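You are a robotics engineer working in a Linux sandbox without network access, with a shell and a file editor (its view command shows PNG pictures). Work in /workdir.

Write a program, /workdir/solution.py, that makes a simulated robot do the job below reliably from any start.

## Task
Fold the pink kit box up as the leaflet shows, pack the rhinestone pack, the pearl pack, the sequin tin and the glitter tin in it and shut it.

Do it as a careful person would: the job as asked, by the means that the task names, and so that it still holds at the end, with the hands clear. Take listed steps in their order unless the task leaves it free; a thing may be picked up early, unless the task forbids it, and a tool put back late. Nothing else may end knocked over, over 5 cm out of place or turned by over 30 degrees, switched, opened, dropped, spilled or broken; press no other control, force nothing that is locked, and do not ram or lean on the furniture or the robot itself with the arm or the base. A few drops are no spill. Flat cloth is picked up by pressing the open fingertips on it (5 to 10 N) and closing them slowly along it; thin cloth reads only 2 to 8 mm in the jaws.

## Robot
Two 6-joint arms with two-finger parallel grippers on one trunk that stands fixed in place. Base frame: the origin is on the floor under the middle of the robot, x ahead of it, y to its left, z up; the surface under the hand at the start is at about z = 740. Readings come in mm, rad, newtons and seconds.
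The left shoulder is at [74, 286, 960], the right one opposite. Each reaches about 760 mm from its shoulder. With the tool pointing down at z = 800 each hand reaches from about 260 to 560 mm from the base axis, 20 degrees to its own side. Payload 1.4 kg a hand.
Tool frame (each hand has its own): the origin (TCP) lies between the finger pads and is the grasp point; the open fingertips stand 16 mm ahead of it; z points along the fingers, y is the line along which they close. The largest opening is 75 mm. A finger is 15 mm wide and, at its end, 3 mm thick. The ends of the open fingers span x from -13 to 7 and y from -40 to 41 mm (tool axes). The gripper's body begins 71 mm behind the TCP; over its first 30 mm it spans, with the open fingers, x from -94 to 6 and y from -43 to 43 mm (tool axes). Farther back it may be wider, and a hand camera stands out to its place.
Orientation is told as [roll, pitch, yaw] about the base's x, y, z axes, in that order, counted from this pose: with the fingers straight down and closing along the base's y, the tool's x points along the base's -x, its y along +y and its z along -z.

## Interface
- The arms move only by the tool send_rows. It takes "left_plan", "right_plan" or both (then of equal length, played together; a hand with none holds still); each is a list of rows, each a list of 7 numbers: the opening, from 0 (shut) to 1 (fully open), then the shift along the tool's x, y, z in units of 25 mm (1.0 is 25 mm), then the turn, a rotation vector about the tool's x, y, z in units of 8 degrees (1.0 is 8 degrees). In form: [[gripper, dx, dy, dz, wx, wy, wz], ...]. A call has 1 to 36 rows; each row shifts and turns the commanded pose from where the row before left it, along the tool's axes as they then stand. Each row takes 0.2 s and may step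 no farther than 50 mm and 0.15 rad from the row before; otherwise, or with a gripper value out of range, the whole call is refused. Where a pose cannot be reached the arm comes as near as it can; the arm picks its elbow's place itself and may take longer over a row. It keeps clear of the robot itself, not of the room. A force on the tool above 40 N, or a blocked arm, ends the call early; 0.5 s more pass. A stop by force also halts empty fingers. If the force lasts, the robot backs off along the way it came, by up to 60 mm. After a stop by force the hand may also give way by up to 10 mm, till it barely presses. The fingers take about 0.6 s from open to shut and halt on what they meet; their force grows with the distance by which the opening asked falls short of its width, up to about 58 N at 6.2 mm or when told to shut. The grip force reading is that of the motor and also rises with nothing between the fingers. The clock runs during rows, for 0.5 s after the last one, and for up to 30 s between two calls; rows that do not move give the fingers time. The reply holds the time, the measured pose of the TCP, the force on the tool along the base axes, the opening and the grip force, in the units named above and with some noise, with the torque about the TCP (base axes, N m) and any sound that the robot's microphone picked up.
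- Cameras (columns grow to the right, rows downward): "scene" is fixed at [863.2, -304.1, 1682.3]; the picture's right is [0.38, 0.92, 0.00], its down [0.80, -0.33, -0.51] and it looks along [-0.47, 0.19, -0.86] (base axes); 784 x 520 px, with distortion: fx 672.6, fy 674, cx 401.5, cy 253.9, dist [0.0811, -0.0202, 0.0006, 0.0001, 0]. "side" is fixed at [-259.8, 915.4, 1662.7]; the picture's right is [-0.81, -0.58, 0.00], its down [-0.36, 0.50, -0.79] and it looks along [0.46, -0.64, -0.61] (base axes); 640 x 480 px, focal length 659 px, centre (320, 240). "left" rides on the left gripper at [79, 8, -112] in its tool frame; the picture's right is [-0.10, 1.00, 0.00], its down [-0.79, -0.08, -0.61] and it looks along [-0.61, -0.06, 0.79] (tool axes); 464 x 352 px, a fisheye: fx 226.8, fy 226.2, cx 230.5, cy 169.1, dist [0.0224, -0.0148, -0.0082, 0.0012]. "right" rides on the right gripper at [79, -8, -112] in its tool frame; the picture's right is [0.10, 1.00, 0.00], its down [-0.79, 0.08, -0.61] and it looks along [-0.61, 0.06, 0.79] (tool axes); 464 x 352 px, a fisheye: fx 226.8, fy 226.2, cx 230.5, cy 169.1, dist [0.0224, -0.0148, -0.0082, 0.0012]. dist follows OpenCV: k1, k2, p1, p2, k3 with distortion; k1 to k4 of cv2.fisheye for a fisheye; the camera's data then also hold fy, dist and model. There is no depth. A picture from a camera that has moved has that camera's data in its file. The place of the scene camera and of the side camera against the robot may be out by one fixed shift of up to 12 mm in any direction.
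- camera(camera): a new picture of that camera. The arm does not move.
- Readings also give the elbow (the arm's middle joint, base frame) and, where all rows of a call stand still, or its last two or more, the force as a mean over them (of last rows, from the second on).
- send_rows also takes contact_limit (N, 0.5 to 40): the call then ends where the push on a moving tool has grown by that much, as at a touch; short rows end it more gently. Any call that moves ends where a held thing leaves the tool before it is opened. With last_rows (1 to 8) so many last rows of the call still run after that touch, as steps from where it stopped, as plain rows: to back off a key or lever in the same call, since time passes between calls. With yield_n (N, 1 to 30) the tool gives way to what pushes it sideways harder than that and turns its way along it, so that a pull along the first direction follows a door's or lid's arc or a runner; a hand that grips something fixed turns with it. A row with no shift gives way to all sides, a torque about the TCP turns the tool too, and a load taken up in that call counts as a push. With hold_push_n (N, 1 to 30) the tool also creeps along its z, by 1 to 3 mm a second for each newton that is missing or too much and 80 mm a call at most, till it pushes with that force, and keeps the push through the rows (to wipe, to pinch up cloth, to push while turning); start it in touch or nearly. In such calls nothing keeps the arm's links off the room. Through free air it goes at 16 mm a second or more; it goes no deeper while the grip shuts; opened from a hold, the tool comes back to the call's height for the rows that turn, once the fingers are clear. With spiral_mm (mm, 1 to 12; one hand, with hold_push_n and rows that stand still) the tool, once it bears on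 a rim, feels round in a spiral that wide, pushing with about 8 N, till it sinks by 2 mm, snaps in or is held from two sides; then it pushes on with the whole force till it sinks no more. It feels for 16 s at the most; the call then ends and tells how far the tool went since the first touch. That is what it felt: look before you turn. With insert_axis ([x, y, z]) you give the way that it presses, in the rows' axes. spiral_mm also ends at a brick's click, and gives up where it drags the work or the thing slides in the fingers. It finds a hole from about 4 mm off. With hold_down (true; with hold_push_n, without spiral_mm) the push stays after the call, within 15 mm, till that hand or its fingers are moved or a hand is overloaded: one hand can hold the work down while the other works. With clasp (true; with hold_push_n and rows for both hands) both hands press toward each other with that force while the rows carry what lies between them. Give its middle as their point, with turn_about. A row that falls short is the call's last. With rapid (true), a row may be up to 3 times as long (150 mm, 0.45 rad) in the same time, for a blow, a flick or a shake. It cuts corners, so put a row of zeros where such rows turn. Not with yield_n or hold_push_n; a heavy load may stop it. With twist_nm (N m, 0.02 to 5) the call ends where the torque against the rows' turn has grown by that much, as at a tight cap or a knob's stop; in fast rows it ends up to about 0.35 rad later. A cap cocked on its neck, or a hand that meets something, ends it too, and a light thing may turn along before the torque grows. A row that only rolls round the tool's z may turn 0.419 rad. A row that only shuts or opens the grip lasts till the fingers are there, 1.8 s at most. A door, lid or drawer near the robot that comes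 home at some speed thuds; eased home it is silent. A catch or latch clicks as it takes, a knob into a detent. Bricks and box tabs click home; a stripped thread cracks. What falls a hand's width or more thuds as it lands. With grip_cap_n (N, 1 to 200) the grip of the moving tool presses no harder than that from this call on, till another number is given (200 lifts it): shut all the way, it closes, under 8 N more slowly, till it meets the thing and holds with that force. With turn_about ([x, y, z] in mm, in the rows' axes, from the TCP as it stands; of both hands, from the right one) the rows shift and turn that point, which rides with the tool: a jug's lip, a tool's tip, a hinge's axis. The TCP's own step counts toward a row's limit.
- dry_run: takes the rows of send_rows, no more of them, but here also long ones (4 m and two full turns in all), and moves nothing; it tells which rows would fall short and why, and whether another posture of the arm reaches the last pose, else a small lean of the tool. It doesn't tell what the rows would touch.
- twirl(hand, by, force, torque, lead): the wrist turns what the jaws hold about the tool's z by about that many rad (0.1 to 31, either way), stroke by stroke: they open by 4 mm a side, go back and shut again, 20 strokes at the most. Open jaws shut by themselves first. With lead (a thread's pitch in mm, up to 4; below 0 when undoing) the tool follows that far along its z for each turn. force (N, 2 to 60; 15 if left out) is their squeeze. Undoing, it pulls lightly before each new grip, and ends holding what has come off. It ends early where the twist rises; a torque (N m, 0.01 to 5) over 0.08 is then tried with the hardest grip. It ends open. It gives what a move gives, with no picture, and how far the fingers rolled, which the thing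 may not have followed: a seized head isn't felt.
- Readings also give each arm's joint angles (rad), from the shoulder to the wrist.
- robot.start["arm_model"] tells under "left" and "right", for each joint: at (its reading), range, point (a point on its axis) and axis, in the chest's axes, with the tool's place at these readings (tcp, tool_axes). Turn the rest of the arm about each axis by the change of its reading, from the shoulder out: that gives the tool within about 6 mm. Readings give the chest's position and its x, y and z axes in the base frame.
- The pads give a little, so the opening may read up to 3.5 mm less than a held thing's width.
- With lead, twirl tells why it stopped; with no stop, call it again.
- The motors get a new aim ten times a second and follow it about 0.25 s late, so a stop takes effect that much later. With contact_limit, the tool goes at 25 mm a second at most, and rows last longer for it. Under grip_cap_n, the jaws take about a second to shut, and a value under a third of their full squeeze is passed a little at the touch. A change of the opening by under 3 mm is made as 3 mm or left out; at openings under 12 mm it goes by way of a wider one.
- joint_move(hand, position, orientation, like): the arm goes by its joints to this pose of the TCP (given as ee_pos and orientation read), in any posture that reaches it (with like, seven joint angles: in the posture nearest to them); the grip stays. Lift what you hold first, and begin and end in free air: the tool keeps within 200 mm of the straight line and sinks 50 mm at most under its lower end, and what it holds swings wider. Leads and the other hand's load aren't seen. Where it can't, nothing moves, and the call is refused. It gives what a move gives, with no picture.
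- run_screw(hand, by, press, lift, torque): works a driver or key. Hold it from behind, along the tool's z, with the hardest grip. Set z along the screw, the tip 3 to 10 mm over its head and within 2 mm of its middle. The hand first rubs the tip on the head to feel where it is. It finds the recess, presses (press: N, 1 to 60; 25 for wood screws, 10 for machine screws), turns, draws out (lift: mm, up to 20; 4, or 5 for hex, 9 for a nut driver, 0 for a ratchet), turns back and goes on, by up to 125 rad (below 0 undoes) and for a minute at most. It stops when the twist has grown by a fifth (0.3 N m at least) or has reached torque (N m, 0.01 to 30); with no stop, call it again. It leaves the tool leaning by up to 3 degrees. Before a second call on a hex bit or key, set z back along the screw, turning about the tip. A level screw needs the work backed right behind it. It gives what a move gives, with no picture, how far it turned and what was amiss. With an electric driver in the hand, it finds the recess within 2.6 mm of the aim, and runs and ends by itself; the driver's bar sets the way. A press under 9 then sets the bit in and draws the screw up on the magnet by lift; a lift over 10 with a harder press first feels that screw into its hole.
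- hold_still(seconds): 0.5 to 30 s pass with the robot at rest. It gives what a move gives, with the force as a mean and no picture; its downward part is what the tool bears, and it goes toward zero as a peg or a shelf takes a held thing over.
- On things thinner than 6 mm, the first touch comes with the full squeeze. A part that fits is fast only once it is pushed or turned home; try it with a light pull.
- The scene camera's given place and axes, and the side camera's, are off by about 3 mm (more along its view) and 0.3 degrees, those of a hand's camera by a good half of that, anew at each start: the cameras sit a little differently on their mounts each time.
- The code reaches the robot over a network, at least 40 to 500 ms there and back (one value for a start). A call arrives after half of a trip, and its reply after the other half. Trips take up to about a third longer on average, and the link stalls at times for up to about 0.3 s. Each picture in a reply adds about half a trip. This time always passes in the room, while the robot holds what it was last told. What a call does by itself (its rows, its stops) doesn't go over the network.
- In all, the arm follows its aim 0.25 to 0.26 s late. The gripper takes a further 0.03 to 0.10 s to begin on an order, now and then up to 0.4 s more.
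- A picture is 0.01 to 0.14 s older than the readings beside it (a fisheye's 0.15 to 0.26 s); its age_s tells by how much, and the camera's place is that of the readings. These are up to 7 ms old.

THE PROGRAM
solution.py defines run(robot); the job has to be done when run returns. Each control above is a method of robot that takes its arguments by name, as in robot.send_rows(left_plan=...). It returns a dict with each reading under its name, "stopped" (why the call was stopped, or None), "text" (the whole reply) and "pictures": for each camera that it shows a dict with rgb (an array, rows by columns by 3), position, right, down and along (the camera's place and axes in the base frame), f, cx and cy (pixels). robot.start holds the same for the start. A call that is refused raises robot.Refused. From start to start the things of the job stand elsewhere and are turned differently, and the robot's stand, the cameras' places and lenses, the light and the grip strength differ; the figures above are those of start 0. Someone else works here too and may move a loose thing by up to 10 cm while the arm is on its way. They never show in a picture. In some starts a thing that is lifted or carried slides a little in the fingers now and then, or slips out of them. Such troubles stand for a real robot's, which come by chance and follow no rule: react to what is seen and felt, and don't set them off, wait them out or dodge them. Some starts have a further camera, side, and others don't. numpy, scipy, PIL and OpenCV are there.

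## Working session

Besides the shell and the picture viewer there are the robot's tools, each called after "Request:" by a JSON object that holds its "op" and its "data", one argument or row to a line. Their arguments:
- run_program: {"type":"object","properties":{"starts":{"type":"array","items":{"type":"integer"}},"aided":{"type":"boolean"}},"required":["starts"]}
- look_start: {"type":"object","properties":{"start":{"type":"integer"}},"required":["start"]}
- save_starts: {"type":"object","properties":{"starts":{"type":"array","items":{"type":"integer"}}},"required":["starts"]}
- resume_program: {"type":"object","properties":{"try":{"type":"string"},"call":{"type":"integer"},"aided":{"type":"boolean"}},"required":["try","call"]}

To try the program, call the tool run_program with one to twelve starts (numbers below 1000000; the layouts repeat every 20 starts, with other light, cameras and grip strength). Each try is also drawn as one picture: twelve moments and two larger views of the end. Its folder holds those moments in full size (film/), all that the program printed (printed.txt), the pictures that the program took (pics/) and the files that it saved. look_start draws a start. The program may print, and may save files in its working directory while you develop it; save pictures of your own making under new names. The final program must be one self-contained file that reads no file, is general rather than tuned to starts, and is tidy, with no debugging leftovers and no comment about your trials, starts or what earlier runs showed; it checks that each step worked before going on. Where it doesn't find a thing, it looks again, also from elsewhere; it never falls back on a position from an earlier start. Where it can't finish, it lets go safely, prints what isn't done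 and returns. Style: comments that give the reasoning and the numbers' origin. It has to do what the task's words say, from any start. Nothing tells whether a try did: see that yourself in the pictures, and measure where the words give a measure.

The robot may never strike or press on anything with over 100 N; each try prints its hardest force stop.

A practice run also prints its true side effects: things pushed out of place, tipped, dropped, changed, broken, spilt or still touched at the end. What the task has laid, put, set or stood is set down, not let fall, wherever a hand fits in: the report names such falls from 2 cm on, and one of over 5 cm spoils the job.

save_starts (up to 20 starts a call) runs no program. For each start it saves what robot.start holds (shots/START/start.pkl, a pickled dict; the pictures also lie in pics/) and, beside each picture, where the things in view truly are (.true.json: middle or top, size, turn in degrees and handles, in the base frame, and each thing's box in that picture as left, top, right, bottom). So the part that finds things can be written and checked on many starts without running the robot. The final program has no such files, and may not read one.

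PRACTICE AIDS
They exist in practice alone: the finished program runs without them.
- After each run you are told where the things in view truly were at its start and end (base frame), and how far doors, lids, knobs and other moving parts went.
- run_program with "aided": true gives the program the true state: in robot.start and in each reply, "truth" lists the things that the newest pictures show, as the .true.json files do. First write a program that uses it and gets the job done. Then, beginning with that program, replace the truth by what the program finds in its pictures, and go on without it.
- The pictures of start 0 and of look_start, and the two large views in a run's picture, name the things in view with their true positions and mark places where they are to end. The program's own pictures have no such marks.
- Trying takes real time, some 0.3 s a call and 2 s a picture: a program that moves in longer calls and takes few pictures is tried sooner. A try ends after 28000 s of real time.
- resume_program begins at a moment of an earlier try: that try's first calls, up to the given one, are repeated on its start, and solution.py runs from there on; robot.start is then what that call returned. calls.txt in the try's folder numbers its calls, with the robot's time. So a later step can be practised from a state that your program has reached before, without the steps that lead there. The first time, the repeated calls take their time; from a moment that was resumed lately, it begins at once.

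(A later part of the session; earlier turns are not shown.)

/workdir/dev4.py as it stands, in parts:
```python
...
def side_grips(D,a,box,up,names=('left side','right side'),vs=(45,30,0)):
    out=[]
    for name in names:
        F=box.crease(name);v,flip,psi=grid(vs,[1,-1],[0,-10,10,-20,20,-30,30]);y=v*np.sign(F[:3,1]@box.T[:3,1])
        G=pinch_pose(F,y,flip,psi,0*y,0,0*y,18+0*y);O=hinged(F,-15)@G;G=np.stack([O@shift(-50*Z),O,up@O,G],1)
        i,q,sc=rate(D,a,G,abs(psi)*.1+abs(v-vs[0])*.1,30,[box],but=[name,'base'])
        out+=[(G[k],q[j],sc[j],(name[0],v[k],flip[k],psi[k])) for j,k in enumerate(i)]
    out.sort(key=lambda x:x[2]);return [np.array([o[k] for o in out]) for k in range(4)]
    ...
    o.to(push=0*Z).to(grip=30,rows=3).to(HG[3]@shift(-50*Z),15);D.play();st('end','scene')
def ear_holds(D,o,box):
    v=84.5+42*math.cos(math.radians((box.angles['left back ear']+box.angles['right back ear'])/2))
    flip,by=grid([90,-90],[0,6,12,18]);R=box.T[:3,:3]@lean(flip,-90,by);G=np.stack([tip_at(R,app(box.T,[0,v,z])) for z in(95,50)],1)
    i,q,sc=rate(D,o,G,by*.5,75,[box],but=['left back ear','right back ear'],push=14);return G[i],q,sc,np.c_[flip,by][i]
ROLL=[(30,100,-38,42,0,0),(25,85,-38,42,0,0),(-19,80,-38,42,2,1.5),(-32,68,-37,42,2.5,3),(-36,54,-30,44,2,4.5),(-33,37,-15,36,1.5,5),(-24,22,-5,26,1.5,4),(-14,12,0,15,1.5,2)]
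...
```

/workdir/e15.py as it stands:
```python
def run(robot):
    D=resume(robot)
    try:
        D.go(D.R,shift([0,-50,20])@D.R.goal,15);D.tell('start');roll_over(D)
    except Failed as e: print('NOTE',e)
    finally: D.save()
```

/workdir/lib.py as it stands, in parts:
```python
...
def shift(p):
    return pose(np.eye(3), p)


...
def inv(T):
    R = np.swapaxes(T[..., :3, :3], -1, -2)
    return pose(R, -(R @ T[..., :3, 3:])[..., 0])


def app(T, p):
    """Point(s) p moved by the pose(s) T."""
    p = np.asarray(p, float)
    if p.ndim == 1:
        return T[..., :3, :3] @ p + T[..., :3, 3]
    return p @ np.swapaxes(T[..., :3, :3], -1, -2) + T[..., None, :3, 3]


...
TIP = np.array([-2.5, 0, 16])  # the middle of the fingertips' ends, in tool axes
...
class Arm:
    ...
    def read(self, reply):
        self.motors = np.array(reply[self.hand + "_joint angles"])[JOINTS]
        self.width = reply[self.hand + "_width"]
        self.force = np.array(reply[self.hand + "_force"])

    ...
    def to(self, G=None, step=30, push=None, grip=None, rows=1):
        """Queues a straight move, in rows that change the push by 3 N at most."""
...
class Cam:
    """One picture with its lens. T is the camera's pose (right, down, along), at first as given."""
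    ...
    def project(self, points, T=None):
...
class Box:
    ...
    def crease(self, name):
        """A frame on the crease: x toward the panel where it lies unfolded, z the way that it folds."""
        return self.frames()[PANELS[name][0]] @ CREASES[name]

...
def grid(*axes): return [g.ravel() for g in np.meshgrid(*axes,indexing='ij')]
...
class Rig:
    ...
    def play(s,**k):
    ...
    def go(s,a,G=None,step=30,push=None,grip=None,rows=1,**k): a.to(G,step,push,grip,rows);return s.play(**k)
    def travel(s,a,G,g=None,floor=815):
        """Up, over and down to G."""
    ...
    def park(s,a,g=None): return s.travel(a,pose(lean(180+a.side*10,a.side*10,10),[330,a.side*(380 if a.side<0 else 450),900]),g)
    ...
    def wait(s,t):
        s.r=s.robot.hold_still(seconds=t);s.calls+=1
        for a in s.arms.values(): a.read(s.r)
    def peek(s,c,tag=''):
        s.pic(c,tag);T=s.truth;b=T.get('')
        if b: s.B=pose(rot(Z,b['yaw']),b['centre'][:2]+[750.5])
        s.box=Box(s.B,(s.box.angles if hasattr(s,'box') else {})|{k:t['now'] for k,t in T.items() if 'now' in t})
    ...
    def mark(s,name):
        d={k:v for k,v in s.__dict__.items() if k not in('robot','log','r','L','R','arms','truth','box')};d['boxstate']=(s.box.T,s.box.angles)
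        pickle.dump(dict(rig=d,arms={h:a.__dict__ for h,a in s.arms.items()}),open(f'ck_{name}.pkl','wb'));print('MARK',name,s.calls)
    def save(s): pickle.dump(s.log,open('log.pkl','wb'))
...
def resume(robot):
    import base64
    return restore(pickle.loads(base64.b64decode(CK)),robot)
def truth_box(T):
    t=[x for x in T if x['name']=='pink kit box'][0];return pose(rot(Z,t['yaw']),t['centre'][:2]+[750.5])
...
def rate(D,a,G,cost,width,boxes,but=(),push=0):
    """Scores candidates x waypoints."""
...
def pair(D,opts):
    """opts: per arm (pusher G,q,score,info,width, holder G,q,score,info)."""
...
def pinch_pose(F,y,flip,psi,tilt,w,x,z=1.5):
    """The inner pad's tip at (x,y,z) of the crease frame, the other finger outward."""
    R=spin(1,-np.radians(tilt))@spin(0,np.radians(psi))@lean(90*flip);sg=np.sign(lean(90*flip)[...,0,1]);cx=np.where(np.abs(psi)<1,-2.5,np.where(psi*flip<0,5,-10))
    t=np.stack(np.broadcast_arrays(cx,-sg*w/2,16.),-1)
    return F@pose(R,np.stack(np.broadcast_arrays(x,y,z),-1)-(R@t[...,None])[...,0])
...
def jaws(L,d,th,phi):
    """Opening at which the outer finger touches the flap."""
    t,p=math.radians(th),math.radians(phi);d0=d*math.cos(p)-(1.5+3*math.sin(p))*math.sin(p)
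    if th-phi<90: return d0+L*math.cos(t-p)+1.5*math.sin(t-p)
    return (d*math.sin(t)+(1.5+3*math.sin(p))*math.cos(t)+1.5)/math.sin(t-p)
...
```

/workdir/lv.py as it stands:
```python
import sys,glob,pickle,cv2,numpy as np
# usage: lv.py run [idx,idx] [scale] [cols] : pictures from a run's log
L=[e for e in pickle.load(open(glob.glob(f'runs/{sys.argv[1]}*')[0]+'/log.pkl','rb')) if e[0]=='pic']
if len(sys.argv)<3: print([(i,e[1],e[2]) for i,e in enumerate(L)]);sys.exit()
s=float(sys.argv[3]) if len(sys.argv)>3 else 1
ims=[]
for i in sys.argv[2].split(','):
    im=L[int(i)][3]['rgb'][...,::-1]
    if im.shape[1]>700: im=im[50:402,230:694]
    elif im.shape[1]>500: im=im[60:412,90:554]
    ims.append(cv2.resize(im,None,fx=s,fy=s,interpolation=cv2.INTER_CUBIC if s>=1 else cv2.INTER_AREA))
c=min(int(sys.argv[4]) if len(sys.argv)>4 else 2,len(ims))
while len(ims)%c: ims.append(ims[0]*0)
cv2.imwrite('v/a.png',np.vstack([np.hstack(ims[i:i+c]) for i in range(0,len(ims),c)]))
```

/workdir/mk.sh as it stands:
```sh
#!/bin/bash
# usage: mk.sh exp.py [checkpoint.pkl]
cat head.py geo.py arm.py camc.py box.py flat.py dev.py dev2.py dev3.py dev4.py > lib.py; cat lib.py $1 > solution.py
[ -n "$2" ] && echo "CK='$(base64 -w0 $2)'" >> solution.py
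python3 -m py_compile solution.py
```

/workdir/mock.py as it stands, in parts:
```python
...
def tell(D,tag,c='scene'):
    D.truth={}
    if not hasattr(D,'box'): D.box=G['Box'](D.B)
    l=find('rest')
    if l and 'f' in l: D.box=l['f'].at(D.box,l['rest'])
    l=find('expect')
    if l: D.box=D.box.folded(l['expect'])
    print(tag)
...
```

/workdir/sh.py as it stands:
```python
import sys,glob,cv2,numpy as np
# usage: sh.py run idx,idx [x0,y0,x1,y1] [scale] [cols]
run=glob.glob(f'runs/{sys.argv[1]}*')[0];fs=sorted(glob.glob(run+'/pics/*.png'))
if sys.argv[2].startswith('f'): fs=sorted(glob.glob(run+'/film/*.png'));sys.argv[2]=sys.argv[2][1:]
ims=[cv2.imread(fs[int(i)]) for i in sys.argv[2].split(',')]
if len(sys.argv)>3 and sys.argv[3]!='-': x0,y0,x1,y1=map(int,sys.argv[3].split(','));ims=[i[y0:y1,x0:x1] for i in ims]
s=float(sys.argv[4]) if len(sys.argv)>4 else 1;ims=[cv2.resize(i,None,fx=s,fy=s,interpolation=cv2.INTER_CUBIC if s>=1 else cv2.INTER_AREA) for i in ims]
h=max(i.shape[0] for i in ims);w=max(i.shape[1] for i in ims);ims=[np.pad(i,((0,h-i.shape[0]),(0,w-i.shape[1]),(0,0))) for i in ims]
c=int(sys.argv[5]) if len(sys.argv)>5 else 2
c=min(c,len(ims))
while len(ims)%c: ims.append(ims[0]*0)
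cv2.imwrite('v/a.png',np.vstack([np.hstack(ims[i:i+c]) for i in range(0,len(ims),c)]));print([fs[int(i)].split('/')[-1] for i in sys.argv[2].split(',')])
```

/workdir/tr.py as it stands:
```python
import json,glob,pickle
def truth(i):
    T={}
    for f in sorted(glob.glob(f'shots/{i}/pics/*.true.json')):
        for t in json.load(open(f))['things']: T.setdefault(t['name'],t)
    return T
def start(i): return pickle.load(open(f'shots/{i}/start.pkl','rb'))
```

View /workdir/v/a.png

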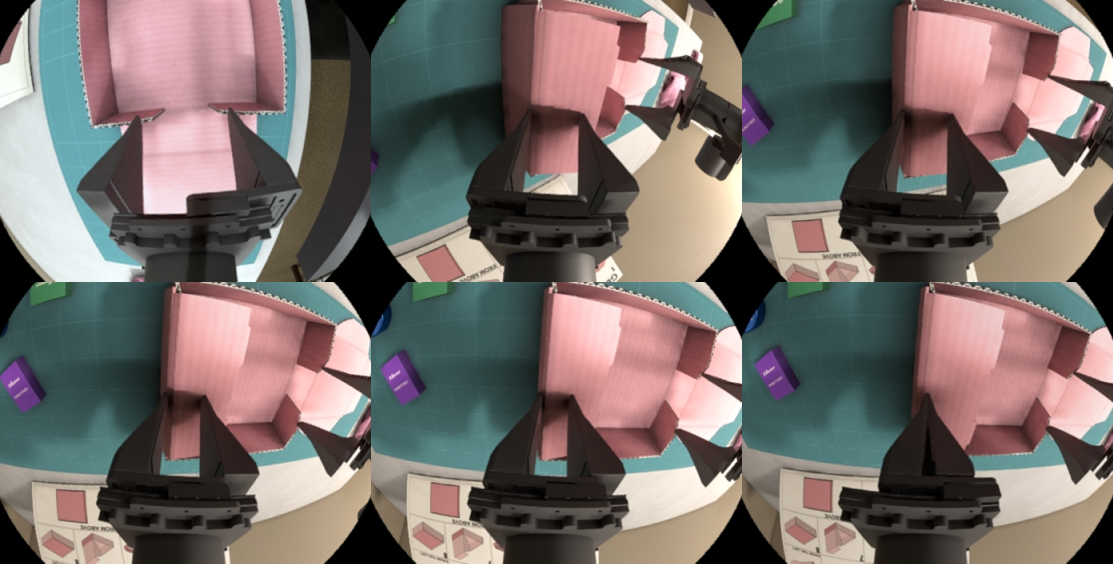

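```bash
cd /workdir
python3 - <<'E'
s=open('dev4.py').read()
a=s.index('def ear_holds')
s=s[:a]+'''ROLL=[(10,100,-15,65,0,0),(-8,80,-15,65,0,0),(-34,58,-10,65,2,4),(-32,42,-5,55,1,7),(-29,30,0,36,0,8),(-26,12,0,30,0,8),(-16,6,0,19,0,5)]
def roll_over(D):
    box=D.box;F=box.crease('front wall');a,o=D.R,D.L
    flip,psi=grid([1,-1],[0,-10,10,-20,20]);G=np.stack([pinch_pose(F,0*psi,flip,psi,t+0*psi,w,x+0*psi,z+0*psi) for x,z,t,w,_,_ in ROLL],1)
    i,q,sc=rate(D,a,G,abs(psi)*.4,30,[box],but=['front wall','wall top','inner wall','left front ear','right front ear','base'])
    _,G,HG,(flip,psi)=pair(D,[(a,(G[i],q,sc,np.c_[flip,psi][i],45),side_grips(D,o,box,np.eye(4),['left side']))])
    def err(): return (app(inv(F)@a.pose,TIP)-app(inv(F)@a.goal,TIP))[::2]
    def st(tag,c='right'): D.tell(tag,c);print('     err',err(),'w',a.width,'g',D.r['right_grasp_force'],'push',-a.push[2])
    D.park(a);D.travel(o,HG[0],30);o.touch=TIP;o.to(HG[1],12).to(grip=0,rows=4).to(HG[3],5).to(push=-12*Z);D.play()
    D.travel(a,shift(20*Z)@G[0],65);D.peek('right');F=D.box.crease('front wall');more=0
    for x,z,t,w,fx,fz in ROLL:
        D.go(a,pinch_pose(F,0,flip,psi,t,w,x,z),6,push=-fx*F[:3,0]-(fz+more)*Z,grip=w)
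        while err()[1]>6 and fz+more<20: more+=3;D.go(a,push=-fx*F[:3,0]-(fz+more)*Z,rows=2)
        if x<-10: st((x,z))
    D.go(a,pinch_pose(F,0,flip,psi,0,0,-3.5,6),3,push=-3*Z,grip=0,rows=3);D.wait(2);st('squeezed');D.mark('a')
    D.go(a,push=0*Z,grip=35,rows=3);D.go(a,shift(80*Z)@a.goal,15);st('free')
    o.to(push=0*Z).to(grip=30,rows=3).to(HG[3]@shift(-50*Z),15);D.play();st('end','scene');D.mark('b')
'''
open('dev4.py','w').write(s)
E
./mk.sh e15.py runs/030_start10/ck_b.pkl && W=150 python3 mock.py
```

```text
mock ok
   choose right pushes [-1  0] hold ['l' '30' '-1' '30'] clear 33 score 5.8
```

Request:
{"op": "resume_program", "data": {
  "try": "030_start10",
  "call": 346,
  "aided": true
}}

```text
start 10: the program ran to its end; ended at 800 s after 28 calls; force stops 0; side effects: kit box inner is still touched; picture: runs/032_start10/film.png
truly, at the start (base frame, mm): pink kit box middle [385.0, 65.0, 750.0], turned -1.0 degrees; rhinestone pack middle [365.0, -179.0, 758.0], turned 112.0 degrees; pink kit box inside top [385.0, 67.0, 752.0], turned -1.0 degrees; pearl pack middle [265.0, -118.0, 758.0], turned -83.0 degrees; sequin tin middle [279.0, -210.0, 758.0], turned -78.0 degrees; glitter tin middle [260.0, -299.0, 758.0], turned 15.0 degrees; pink kit box left side middle [277.0, 67.0, 750.0], turned to -0.0 degrees (shut 90.0, open 0.0); pink kit box left front ear middle [275.0, -46.0, 750.0], turned to -0.0 degrees (shut 90.0, open 0.0); pink kit box front wall middle [383.0, -48.0, 750.0], turned to -0.0 degrees (shut 90.0, open 0.0); teal project board middle [385.0, 67.0, 744.0], turned -91.0 degrees; pink kit box wall top middle [383.0, -78.0, 750.0], turned to -0.0 degrees (shut 90.0, open 0.0); pink kit box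 left back ear middle [278.0, 179.0, 750.0], turned to 0.0 degrees (shut 90.0, open 0.0); pink kit box inner wall middle [382.0, -107.0, 750.0], turned to -0.0 degrees (shut 90.0, open 0.0); pink kit box back wall middle [386.0, 179.0, 750.0], turned to -0.0 degrees (shut 90.0, open 0.0); pink kit box right side middle [493.0, 64.0, 750.0], turned to -0.0 degrees (shut 90.0, open 0.0); pink kit box right front ear middle [491.0, -49.0, 750.0], turned to -0.0 degrees (shut 90.0, open 0.0)
truly, at the end (base frame, mm): pink kit box middle [354.0, 87.0, 750.0], turned 1.0 degrees; rhinestone pack middle [365.0, -179.0, 758.0], turned 112.0 degrees; pink kit box inside top [354.0, 89.0, 752.0], turned 1.0 degrees; pearl pack middle [245.0, -117.0, 758.0], turned -88.0 degrees; sequin tin middle [279.0, -210.0, 758.0], turned -78.0 degrees; glitter tin middle [260.0, -299.0, 758.0], turned 15.0 degrees; pink kit box inner wall middle [356.0, -19.0, 831.0], turned to 15.1 degrees (shut 90.0, open 0.0); pink kit box wall top middle [357.0, -22.0, 802.0], turned to 18.8 degrees (shut 90.0, open 0.0); pink kit box left back ear middle [293.0, 168.0, 783.0], turned to 92.7 degrees (shut 90.0, open 0.0); pink kit box front wall middle [356.0, -11.0, 775.0], turned to 64.6 degrees (shut 90.0, open 0.0); pink kit box left side middle [266.0, 85.0, 776.0], turned to 75.6 degrees (shut 90.0, open 0.0); pink kit box right front ear middle [414.0, 5.0, 783.0], turned to 89.9 degrees (shut 90.0, open 0.0); pink kit box left front ear middle [296.0, 3.0, 783.0], turned to 90.8 degrees (shut 90.0, open 0.0); teal project board middle [385.0, 67.0, 744.0], turned -91.0 degrees; pink kit box back wall middle [352.0, 200.0, 750.0], turned to 0.0 degrees (shut 90.0, open 0.0); pink kit box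 right side middle [441.0, 89.0, 777.0], turned to 77.7 degrees (shut 90.0, open 0.0)
truly, parts that move: pink kit box left side turns from 90 (shut) to 0 (open) degrees: -0 at the start, -0 to 90 on the way, 75.6 at the end; pink kit box left front ear turns from 90 (shut) to 0 (open) degrees: -0 at the start, -0 to 90.8 on the way, 90.8 at the end; pink kit box front wall turns from 90 (shut) to 0 (open) degrees: -0 at the start, -0 to 90.3 on the way, 64.6 at the end; pink kit box wall top turns from 90 (shut) to 0 (open) degrees: -0 at the start, -3.3 to 50.4 on the way, 18.8 at the end; pink kit box left back ear turns from 90 (shut) to 0 (open) degrees: 0 at the start, 0 to 92.7 on the way, 92.7 at the end; pink kit box inner wall turns from 90 (shut) to 0 (open) degrees: -0 at the start, -0 to 19.5 on the way, 15.1 at the end; pink kit box back wall turns from 90 (shut) to 0 (open) degrees: -0 at the start, -0.1 to 0.2 on the way, 0 at the end; pink kit box right side turns from 90 (shut) to 0 (open) degrees: -0 at the start, -0 to 83.1 on the way, 77.7 at the end
start (354 84 1) iw=17.2 ls=75.6 wt=38.7 lbe=92.7 fw=51.5 lfe=90.8 rfe=93.1 rbe=91.0
   choose right pushes [-1  0] hold ['l' '30' '-1' '30'] clear 33 score 5.8
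(-34, 58) (353 86 1) iw=17.2 ls=89.9 wt=38.6 fw=51.1 lbe=92.7 lfe=90.8 rfe=93.1 rs=81.8
     err [ 2.6 -6.6] w 64.9 g 0.1 push 4.0
(-32, 42) (353 86 1) fw=51.0 wt=38.4 ls=89.9 iw=17.1 lfe=90.8 lbe=92.7 rfe=93.1 rs=81.8
     err [  9.2 -14.3] w 54.8 g 0.1 push 7.0
(-29, 30) (353 86 1) fw=56.4 wt=38.9 ls=89.9 iw=16.4 lfe=90.8 lbe=92.7 rfe=93.1 rs=81.8
     err [22.1 -9.6] w 36.3 g 1.6 push 8.0
(-26, 12) (353 86 1) fw=44.2 wt=50.4 ls=89.9 iw=16.4 lfe=90.8 lbe=92.7 rfe=79.8 rs=83.1
     err [33.2 -0.2] w 31.2 g 6.4 push 11.0
STOP stopped in row 2 (right hand): the held thing left the tool; the commanded  []
(-16, 6) (353 86 1) wt=36.7 fw=59.6 ls=90.0 iw=15.4 lfe=90.8 lbe=92.7 rfe=82.0 rs=77.7
     err [0. 0.] w 19.1 g 0.5 push -0.0
squeezed (354 86 1) wt=-3.3 fw=90.3 ls=89.8 iw=8.2 lfe=90.8 lbe=92.7 rfe=89.9 rs=77.7
     err [ 2.7 22.8] w 2.2 g 51.0 push 3.0
MARK a 369
free (354 86 1) iw=15.1 ls=89.9 wt=18.8 lbe=92.7 fw=65.2 rfe=89.9 lfe=90.8 rs=77.7
     err [ 4.8 -7.4] w 34.5 g 0.4 push -0.0
end (354 87 1) iw=15.1 wt=18.8 lbe=92.7 fw=64.6 ls=75.6 rfe=89.9 lfe=90.8 rs=77.7
     err [ 4.5 -7.5] w 34.5 g 0.3 push -0.0
MARK b 374
```

```bash
cd /workdir && sed -i 's/^ROLL=.*/ROLL=[(55,105,-25,65,0,0),(48,80,-25,65,0,0),(-8,80,-22,65,1,0),(-25,72,-15,65,2,2),(-34,56,-10,65,2,4),(-32,42,-5,55,1,6),(-29,30,0,36,0,7),(-26,12,0,30,0,7),(-16,6,0,19,0,4)]/' dev4.py && ./mk.sh e15.py runs/030_start10/ck_b.pkl && W=150 python3 mock.py
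```

```text
mock ok
   choose right pushes [-1  0] hold ['l' '30' '-1' '30'] clear 33 score 5.8
```

Request:
{"op": "resume_program", "data": {
  "try": "030_start10",
  "call": 346,
  "aided": true
}}

```text
start 10: the program ran to its end; ended at 801 s after 30 calls; force stops 0; side effects: none; picture: runs/033_start10/film.png
truly, at the start (base frame, mm): pink kit box middle [385.0, 65.0, 750.0], turned -1.0 degrees; rhinestone pack middle [365.0, -179.0, 758.0], turned 112.0 degrees; pink kit box inside top [385.0, 67.0, 752.0], turned -1.0 degrees; pearl pack middle [265.0, -118.0, 758.0], turned -83.0 degrees; sequin tin middle [279.0, -210.0, 758.0], turned -78.0 degrees; glitter tin middle [260.0, -299.0, 758.0], turned 15.0 degrees; pink kit box left side middle [277.0, 67.0, 750.0], turned to -0.0 degrees (shut 90.0, open 0.0); pink kit box left front ear middle [275.0, -46.0, 750.0], turned to -0.0 degrees (shut 90.0, open 0.0); pink kit box front wall middle [383.0, -48.0, 750.0], turned to -0.0 degrees (shut 90.0, open 0.0); teal project board middle [385.0, 67.0, 744.0], turned -91.0 degrees; pink kit box wall top middle [383.0, -78.0, 750.0], turned to -0.0 degrees (shut 90.0, open 0.0); pink kit box left back ear middle [278.0, 179.0, 750.0], turned to 0.0 degrees (shut 90.0, open 0.0); pink kit box inner wall middle [382.0, -107.0, 750.0], turned to -0.0 degrees (shut 90.0, open 0.0); pink kit box back wall middle [386.0, 179.0, 750.0], turned to -0.0 degrees (shut 90.0, open 0.0); pink kit box right side middle [493.0, 64.0, 750.0], turned to -0.0 degrees (shut 90.0, open 0.0); pink kit box right front ear middle [491.0, -49.0, 750.0], turned to -0.0 degrees (shut 90.0, open 0.0)
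truly, at the end (base frame, mm): pink kit box middle [356.0, 85.0, 750.0], turned 1.0 degrees; rhinestone pack middle [365.0, -179.0, 758.0], turned 112.0 degrees; pink kit box inside top [356.0, 86.0, 752.0], turned 1.0 degrees; pearl pack middle [245.0, -117.0, 758.0], turned -88.0 degrees; sequin tin middle [279.0, -210.0, 758.0], turned -78.0 degrees; glitter tin middle [260.0, -299.0, 758.0], turned 15.0 degrees; pink kit box inner wall middle [358.0, -9.0, 807.0], turned to 60.1 degrees (shut 90.0, open 0.0); pink kit box left back ear middle [296.0, 165.0, 782.0], turned to 92.6 degrees (shut 90.0, open 0.0); pink kit box wall top middle [359.0, -34.0, 795.0], turned to 49.5 degrees (shut 90.0, open 0.0); pink kit box left side middle [269.0, 82.0, 777.0], turned to 78.3 degrees (shut 90.0, open 0.0); pink kit box front wall middle [358.0, -19.0, 771.0], turned to 51.4 degrees (shut 90.0, open 0.0); pink kit box right front ear middle [414.0, 1.0, 781.0], turned to 87.2 degrees (shut 90.0, open 0.0); pink kit box left front ear middle [300.0, 0.0, 782.0], turned to 89.6 degrees (shut 90.0, open 0.0); teal project board middle [385.0, 67.0, 744.0], turned -91.0 degrees; pink kit box back wall middle [353.0, 198.0, 750.0], turned to 0.0 degrees (shut 90.0, open 0.0); pink kit box right side middle [441.0, 87.0, 777.0], turned to 82.0 degrees (shut 90.0, open 0.0)
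truly, parts that move: pink kit box left side turns from 90 (shut) to 0 (open) degrees: -0 at the start, -0 to 90 on the way, 78.3 at the end; pink kit box left front ear turns from 90 (shut) to 0 (open) degrees: -0 at the start, -0 to 90.8 on the way, 89.6 at the end; pink kit box front wall turns from 90 (shut) to 0 (open) degrees: -0 at the start, -0 to 90.5 on the way, 51.4 at the end; pink kit box wall top turns from 90 (shut) to 0 (open) degrees: -0 at the start, -0 to 96.3 on the way, 49.5 at the end; pink kit box left back ear turns from 90 (shut) to 0 (open) degrees: 0 at the start, 0 to 92.7 on the way, 92.6 at the end; pink kit box inner wall turns from 90 (shut) to 0 (open) degrees: -0 at the start, -0 to 111 on the way, 60.1 at the end; pink kit box back wall turns from 90 (shut) to 0 (open) degrees: -0 at the start, -0 to 0.4 on the way, 0 at the end; pink kit box right side turns from 90 (shut) to 0 (open) degrees: -0 at the start, -0 to 89.9 on the way, 82 at the end
start (354 84 2) iw=17.2 ls=75.6 wt=38.7 lbe=92.7 fw=51.5 lfe=90.8 rfe=93.1 rbe=91.0
   choose right pushes [-1  0] hold ['l' '30' '-1' '30'] clear 33 score 5.8
(-25, 72) (354 87 2) wt=48.6 ls=89.9 iw=19.8 fw=85.8 lbe=92.7 lfe=90.8 rfe=93.1 rs=81.8
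     err [-5.9  0.1] w 64.9 g 0.0 push 2.0
(-34, 56) (354 87 2) wt=58.6 ls=89.9 iw=28.6 fw=90.5 lbe=92.7 lfe=90.8 rfe=97.5 rs=83.6
     err [-6.1  0.7] w 64.9 g 0.1 push 4.0
(-32, 42) (354 87 2) wt=74.5 iw=34.9 ls=89.9 fw=90.5 lfe=90.8 lbe=92.7 rfe=96.1 rs=87.9
     err [-7.1  0.3] w 55.0 g 0.1 push 6.0
(-29, 30) (354 87 2) wt=96.3 iw=39.3 fw=88.2 ls=89.9 lfe=89.8 rfe=89.8 lbe=92.7 rs=89.9
     err [-4.  -3.8] w 35.9 g 0.7 push 7.0
(-26, 12) (354 87 2) iw=60.4 fw=88.8 ls=90.0 wt=96.2 rfe=89.9 lfe=89.9 lbe=92.7 rs=89.9
     err [ -3.7 -11.1] w 29.9 g 0.9 push 7.0
STOP stopped in row 2 (right hand): the held thing left the tool; the commanded  []
(-16, 6) (354 87 2) iw=91.5 fw=88.9 ls=90.0 wt=76.3 lfe=89.6 rfe=89.5 lbe=92.7 rs=88.3
     err [0. 0.] w 20.5 g 0.9 push -0.0
squeezed (354 87 2) fw=90.0 iw=111.0 ls=90.0 wt=69.1 lfe=89.6 rfe=89.6 lbe=92.7 rs=88.3
     err [ 0.5 -5.1] w 8.6 g 29.2 push 3.0
MARK a 371
free (356 84 2) tilt 1 ls=89.5 iw=61.1 lbe=92.6 wt=50.7 fw=52.0 rfe=87.2 lfe=89.6 rs=82.3
     err [ 0.5 -3.2] w 35.0 g 0.0 push -0.0
end (356 85 1) iw=60.1 lbe=92.6 wt=49.5 ls=78.3 fw=51.4 rfe=87.2 lfe=89.6 rs=82.0
     err [ 0.  -2.8] w 35.0 g 0.2 push -0.0
MARK b 376
```

```bash
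cd /workdir
cat > e16.py <<'E'
def run(robot):
    D=resume(robot);a,o=D.R,D.L;flip,psi=-1,0;F=D.box.crease('front wall');P=lambda t,w,x,z:pinch_pose(F,0,flip,psi,t,w,x,z)
    def st(tag,c='right'): D.tell(tag,c);print('     tip',app(inv(F)@a.pose,TIP)[::2],'w',a.width,'g',D.r['right_grasp_force'],'F',a.force)
    try:
        for cap,N in((10,15),(16,22),(24,26)):
            D.go(a,push=0*Z,grip=14,rows=3);D.go(a,P(0,0,-3.5,36),6);st('up')
            D.go(a,grip=0,rows=6,grip_cap_n=cap);st('squeezed')
            D.go(a,P(0,0,-3.5,22),3,push=-N*Z);D.wait(1);st('pushed')
            if D.box.angles['wall top']>84: break
        D.mark('a')
        D.go(a,push=0*Z,grip=35,rows=3,grip_cap_n=200);st('free');D.go(a,shift(80*Z)@a.goal,15)
        o.to(push=0*Z).to(grip=30,rows=3).to(shift(60*Z)@o.goal,15);D.play();st('end','scene');D.mark('b')
    except Failed as e: print('NOTE',e)
    finally: D.save()
E
./mk.sh e16.py runs/033_start10/ck_a.pkl && W=150 python3 mock.py; python3 lv.py 033 5,6,7,8 0.9
```

```text
mock ok
```

Request:
{"op": "resume_program", "data": {
  "try": "033_start10",
  "call": 371,
  "aided": true
}}

```text
start 10: the program ran to its end; ended at 828 s after 29 calls; force stops 1, the hardest at 40 N; side effects: none; picture: runs/034_start10/film.png
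truly, at the start (base frame, mm): pink kit box middle [385.0, 65.0, 750.0], turned -1.0 degrees; rhinestone pack middle [365.0, -179.0, 758.0], turned 112.0 degrees; pink kit box inside top [385.0, 67.0, 752.0], turned -1.0 degrees; pearl pack middle [265.0, -118.0, 758.0], turned -83.0 degrees; sequin tin middle [279.0, -210.0, 758.0], turned -78.0 degrees; glitter tin middle [260.0, -299.0, 758.0], turned 15.0 degrees; pink kit box left side middle [277.0, 67.0, 750.0], turned to -0.0 degrees (shut 90.0, open 0.0); pink kit box left front ear middle [275.0, -46.0, 750.0], turned to -0.0 degrees (shut 90.0, open 0.0); pink kit box front wall middle [383.0, -48.0, 750.0], turned to -0.0 degrees (shut 90.0, open 0.0); teal project board middle [385.0, 67.0, 744.0], turned -91.0 degrees; pink kit box wall top middle [383.0, -78.0, 750.0], turned to -0.0 degrees (shut 90.0, open 0.0); pink kit box left back ear middle [278.0, 179.0, 750.0], turned to 0.0 degrees (shut 90.0, open 0.0); pink kit box inner wall middle [382.0, -107.0, 750.0], turned to -0.0 degrees (shut 90.0, open 0.0); pink kit box back wall middle [386.0, 179.0, 750.0], turned to -0.0 degrees (shut 90.0, open 0.0); pink kit box right side middle [493.0, 64.0, 750.0], turned to -0.0 degrees (shut 90.0, open 0.0); pink kit box right front ear middle [491.0, -49.0, 750.0], turned to -0.0 degrees (shut 90.0, open 0.0)
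truly, at the end (base frame, mm): pink kit box middle [355.0, 87.0, 751.0], turned 2.0 degrees; rhinestone pack middle [365.0, -179.0, 758.0], turned 112.0 degrees; pink kit box inside top [355.0, 88.0, 752.0], turned 2.0 degrees; pearl pack middle [245.0, -117.0, 758.0], turned -88.0 degrees; sequin tin middle [279.0, -210.0, 758.0], turned -78.0 degrees; glitter tin middle [260.0, -299.0, 758.0], turned 15.0 degrees; pink kit box wall top middle [358.0, 3.0, 804.0], turned to 82.0 degrees (shut 90.0, open 0.0); pink kit box inner wall middle [357.0, 7.0, 778.0], turned to 97.2 degrees (shut 90.0, open 0.0); pink kit box front wall middle [358.0, 0.0, 777.0], turned to 89.5 degrees (shut 90.0, open 0.0); pink kit box left side middle [273.0, 84.0, 777.0], turned to 89.7 degrees (shut 90.0, open 0.0); pink kit box left front ear middle [305.0, 1.0, 777.0], turned to 89.6 degrees (shut 90.0, open 0.0); pink kit box right front ear middle [410.0, 5.0, 778.0], turned to 89.6 degrees (shut 90.0, open 0.0); pink kit box left back ear middle [300.0, 167.0, 777.0], turned to 92.6 degrees (shut 90.0, open 0.0); teal project board middle [385.0, 67.0, 744.0], turned -91.0 degrees; pink kit box right side middle [437.0, 89.0, 777.0], turned to 88.8 degrees (shut 90.0, open 0.0); pink kit box back wall middle [351.0, 200.0, 751.0], turned to -0.2 degrees (shut 90.0, open 0.0)
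truly, parts that move: pink kit box left side turns from 90 (shut) to 0 (open) degrees: -0 at the start, -0 to 91.6 on the way, 89.7 at the end; pink kit box left front ear turns from 90 (shut) to 0 (open) degrees: -0 at the start, -0 to 90.8 on the way, 89.6 at the end; pink kit box front wall turns from 90 (shut) to 0 (open) degrees: -0 at the start, -0 to 90.5 on the way, 89.5 at the end; pink kit box wall top turns from 90 (shut) to 0 (open) degrees: -0 at the start, -0 to 96.3 on the way, 82 at the end; pink kit box left back ear turns from 90 (shut) to 0 (open) degrees: 0 at the start, 0 to 92.7 on the way, 92.6 at the end; pink kit box inner wall turns from 90 (shut) to 0 (open) degrees: -0 at the start, -0 to 111 on the way, 97.2 at the end; pink kit box back wall turns from 90 (shut) to 0 (open) degrees: -0 at the start, -0.2 to 1.6 on the way, -0.2 at the end; pink kit box right side turns from 90 (shut) to 0 (open) degrees: -0 at the start, -0 to 89.9 on the way, 88.8 at the end
up (356 83 2) tilt 3 iw=104.5 fw=89.5 wt=70.2 ls=91.6 rfe=89.7 lfe=89.6 lbe=92.6 rs=88.2 bw=1.5
     tip [-0.  23.7] w 13.2 g 2.4 F [-1.1  0.1 -4.4]
squeezed (357 83 2) tilt 3 iw=110.6 fw=90.0 wt=69.4 ls=91.6 rfe=89.8 lfe=89.6 lbe=92.6 rs=88.3 bw=1.6
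     tip [ 0.6 26.5] w 9.0 g 8.6 F [-0.1 -1.5 -4.6]
pushed (354 87 2) iw=101.1 fw=89.7 wt=79.3 ls=90.0 rfe=89.6 lfe=89.6 lbe=92.6 rs=88.7
     tip [-3.1 13.6] w 9.2 g 9.5 F [-3.5 -1.4 12.5]
up (354 87 2) wt=79.1 iw=100.0 fw=89.6 ls=90.0 rfe=89.6 lfe=89.6 lbe=92.6 rs=88.7
     tip [-2.2 32.9] w 14.3 g 0.1 F [ 1.5  1.6 -0.9]
squeezed (354 87 2) wt=78.8 iw=101.5 fw=89.8 ls=90.0 rfe=89.7 lfe=89.6 lbe=92.6 rs=88.7
     tip [-2.5 33.4] w 9.0 g 25.9 F [ 0.2  0.5 -0.2]
pushed (354 87 2) wt=80.2 iw=100.2 fw=89.7 ls=89.7 rfe=89.6 lfe=89.6 lbe=92.6 rs=88.7
     tip [-2.9 25.8] w 9.0 g 25.5 F [-0.4  2.3 24.9]
up (355 86 2) wt=79.9 iw=99.2 fw=89.6 ls=89.8 rfe=89.6 lfe=89.6 lbe=92.6 rs=88.7
     tip [-2.  33.7] w 13.2 g 0.1 F [-0.1  0.9 -0.7]
squeezed (355 86 2) wt=80.1 iw=100.3 fw=89.8 ls=89.8 rfe=89.7 lfe=89.6 lbe=92.6 rs=88.7
     tip [-2.5 34.3] w 9.0 g 31.3 F [ 0.6  1.7 -0.3]
pushed (355 87 2) wt=80.1 iw=100.3 fw=89.7 ls=89.7 rfe=89.6 lfe=89.6 lbe=92.6 rs=88.7
     tip [-2.8 25.3] w 9.0 g 30.8 F [-0.9  0.3 29.2]
MARK a 395
STOP stopped in row 4 (right hand): the force on the tool passed its limit at 40 []
free (355 87 2) fw=89.5 iw=97.2 ls=89.7 wt=82.0 lfe=89.6 rfe=89.6 lbe=92.6 rs=88.9
     tip [-1.9  2.5] w 19.8 g 0.0 F [1.  0.4 0.5]
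end (355 87 2) wt=82.0 iw=97.2 fw=89.5 ls=89.7 lfe=89.6 rfe=89.6 lbe=92.6 rs=88.8
     tip [ 0.3 78.4] w 34.8 g 0.0 F [ 0.8  0.  -0.3]
MARK b 400
```

```bash
cd /workdir
python3 sh.py 034 f-1 - 1; tail -5 runs/034_start10/calls.txt | cut -c1-200; grep -il click runs/03*/*.txt; python3 lv.py 034 -1,-2
```

```text
['11_828s.png']
396 823.4 s send_rows
397 823.5 s camera
398 825.3 s send_rows
399 828.1 s send_rows
400 828.2 s camera
```

View /workdir/v/a.png

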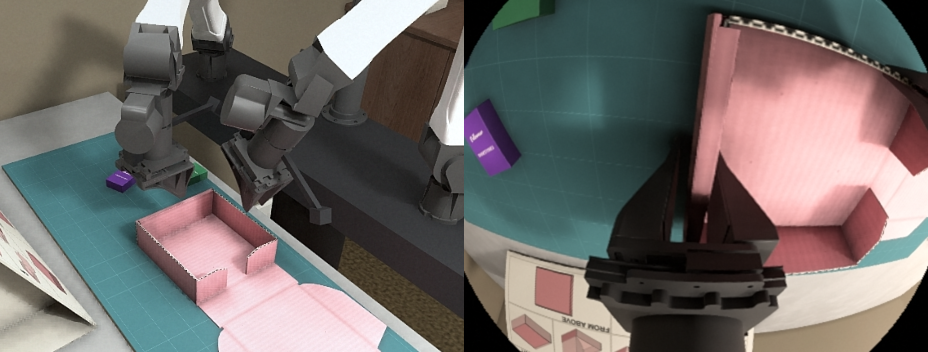

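```bash
cd /workdir && cat > a11.py <<'E'
import glob,pickle,collections
exec(open('lib.py').read())
from tr import *
c=collections.Counter()
for r in glob.glob('runs/0[23]*/log.pkl'):
    for e in pickle.load(open(r,'rb')):
        if e[0]=='pic' and len(e)>5 and isinstance(e[5],dict): c.update(e[5].keys())
print(c)
for i in range(20):
    s=start(i);T=truth(i);B=truth_box(T.values());out=[]
    for k in('scene','side','left','right'):
        if k not in s['pictures']: out.append(' '*24);continue
        cam=Cam(s['pictures'][k]);u,v=grid(np.linspace(-70,70,8),np.linspace(-180,300,20));p=cam.project(app(B,np.c_[u,v,0*u])).round().astype(int);h,w=cam.rgb.shape[:2]
        ok=(p>=0).all(1)&(p[:,0]<w)&(p[:,1]<h);px=cam.rgb[p[ok,1],p[ok,0]].astype(int);px=px[px[:,0]>np.percentile(px[:,0],50)-1] if len(px) else np.zeros((1,3))
        im=cam.rgb.reshape(-1,3).astype(int);t=im[(im[:,1]>im[:,0]*1.25+5)&(im[:,2]>im[:,0]*1.2)]
        out.append('%3d %3d %3d/%3d %3d %3d '%(*np.median(px,0),*(np.median(t,0) if len(t) else(0,0,0))))
    print('%2d'%i,B[2,3],T['pink kit box']['centre'][2],'|'.join(out))
E
python3 a11.py
```

```text
Counter({'': 391, 'rhinestone pack': 391, 'inside': 391, 'pearl pack': 391, 'sequin tin': 391, 'glitter tin': 391, 'front wall': 381, 'teal project board': 375, 'left side': 365, 'back wall': 357, 'right side': 351, 'wall top': 343, 'inner wall': 325, 'right front ear': 323, 'left back ear': 304, 'left front ear': 230, 'right back ear': 214, 'right lid wing': 118, 'lid': 101, 'left lid wing': 67, 'lid flap': 49, 'pink t-shirt': 7})
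 0 750.5 750.0 249 188 180/ 68 103  98 |255 217 200/101 145 134 |255 205 196/ 71 107 101 |249 193 183/ 57  89  84 
 1 750.5 750.0 255 205 201/ 97 146 144 |254 212 215/ 96 146 149 |255 211 209/ 82 125 124 |255 253 253/ 95 143 141 
 2 750.5 750.0 254 209 209/ 97 149 148 |255 217 219/ 79 123 124 |255 210 210/ 79 120 119 |242 243 253/ 80 136 142 
 3 750.5 750.0 255 246 230/130 184 172 |255 230 224/111 169 165 |246 205 194/ 73 112 105 |250 223 222/ 76 118 116 
 4 750.5 750.0 250 178 172/ 88 131 126 |240 171 169/ 64  97  96 |208 142 137/ 59  86  83 |255 185 170/ 77 107  98 
 5 750.5 750.0 255 225 246/ 87 144 158 |254 212 216/ 96 152 156 |244 209 217/ 68 112 119 |245 207 217/ 67 109 117 
 6 750.5 750.0 255 206 205/ 96 150 149 |245 188 187/ 81 129 129 |255 255 255/131 201 197 |255 197 189/ 69 101  96 
 7 750.5 750.0 253 203 208/ 86 139 144 |231 187 192/ 81 134 139 |244 185 183/ 66 105 104 |253 200 203/ 63 103 104 
 8 750.5 750.0 254 212 212/ 99 149 149 |250 197 197/ 84 128 127 |255 237 233/ 83 130 127 |246 237 237/ 80 127 126 
 9 750.5 750.0 255 224 228/ 96 155 159 |255 211 213/ 93 147 150 |255 218 223/ 70 111 114 |229 198 204/ 64 104 108 
10 750.5 750.0 247 233 240/105 164 170 |246 221 229/104 160 168 |251 234 244/ 87 142 147 |254 236 232/ 76 114 115 
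11 750.5 750.0 255 223 226/109 167 170 |236 194 197/ 71 112 113 |255 228 230/ 79 122 123 |255 245 245/ 86 132 131 
12 750.5 750.0 255 243 243/106 160 160 |249 193 193/ 66 104 103 |255 222 216/ 82 128 124 |255 254 254/101 155 153 
13 750.5 750.0 255 205 206/ 88 146 149 |255 205 206/ 91 142 144 |230 191 195/ 70 113 116 |238 205 210/ 69 114 117 
14 750.5 750.0 248 200 195/ 96 145 143 |255 204 199/ 76 112 109 |216 172 169/ 62  94  92 |230 202 201/ 69 107 106 
15 750.5 750.0 241 186 191/ 80 131 135 |254 207 216/ 87 140 147 |255 203 205/ 71 115 116 |255 236 235/ 71 116 116 
16 750.5 750.0 252 193 180/ 92 137 127 |249 194 195/ 61  95  96 |236 185 181/ 74 115 112 |255 225 218/ 74 108 104 
17 750.5 750.0 255 194 197/ 91 137 140 |238 191 201/ 83 131 139 |237 193 199/ 62  97 101 |255 218 223/ 74 114 117 
18 750.5 750.0 250 201 199/ 81 126 125 |255 225 226/ 83 136 135 |255 213 208/ 75 118 115 |255 251 253/ 88 143 142 
19 750.5 750.0 242 214 207/106 153 148 |249 215 208/107 151 145 |242 212 207/ 83 122 119 |255 246 240/ 90 134 128 
```

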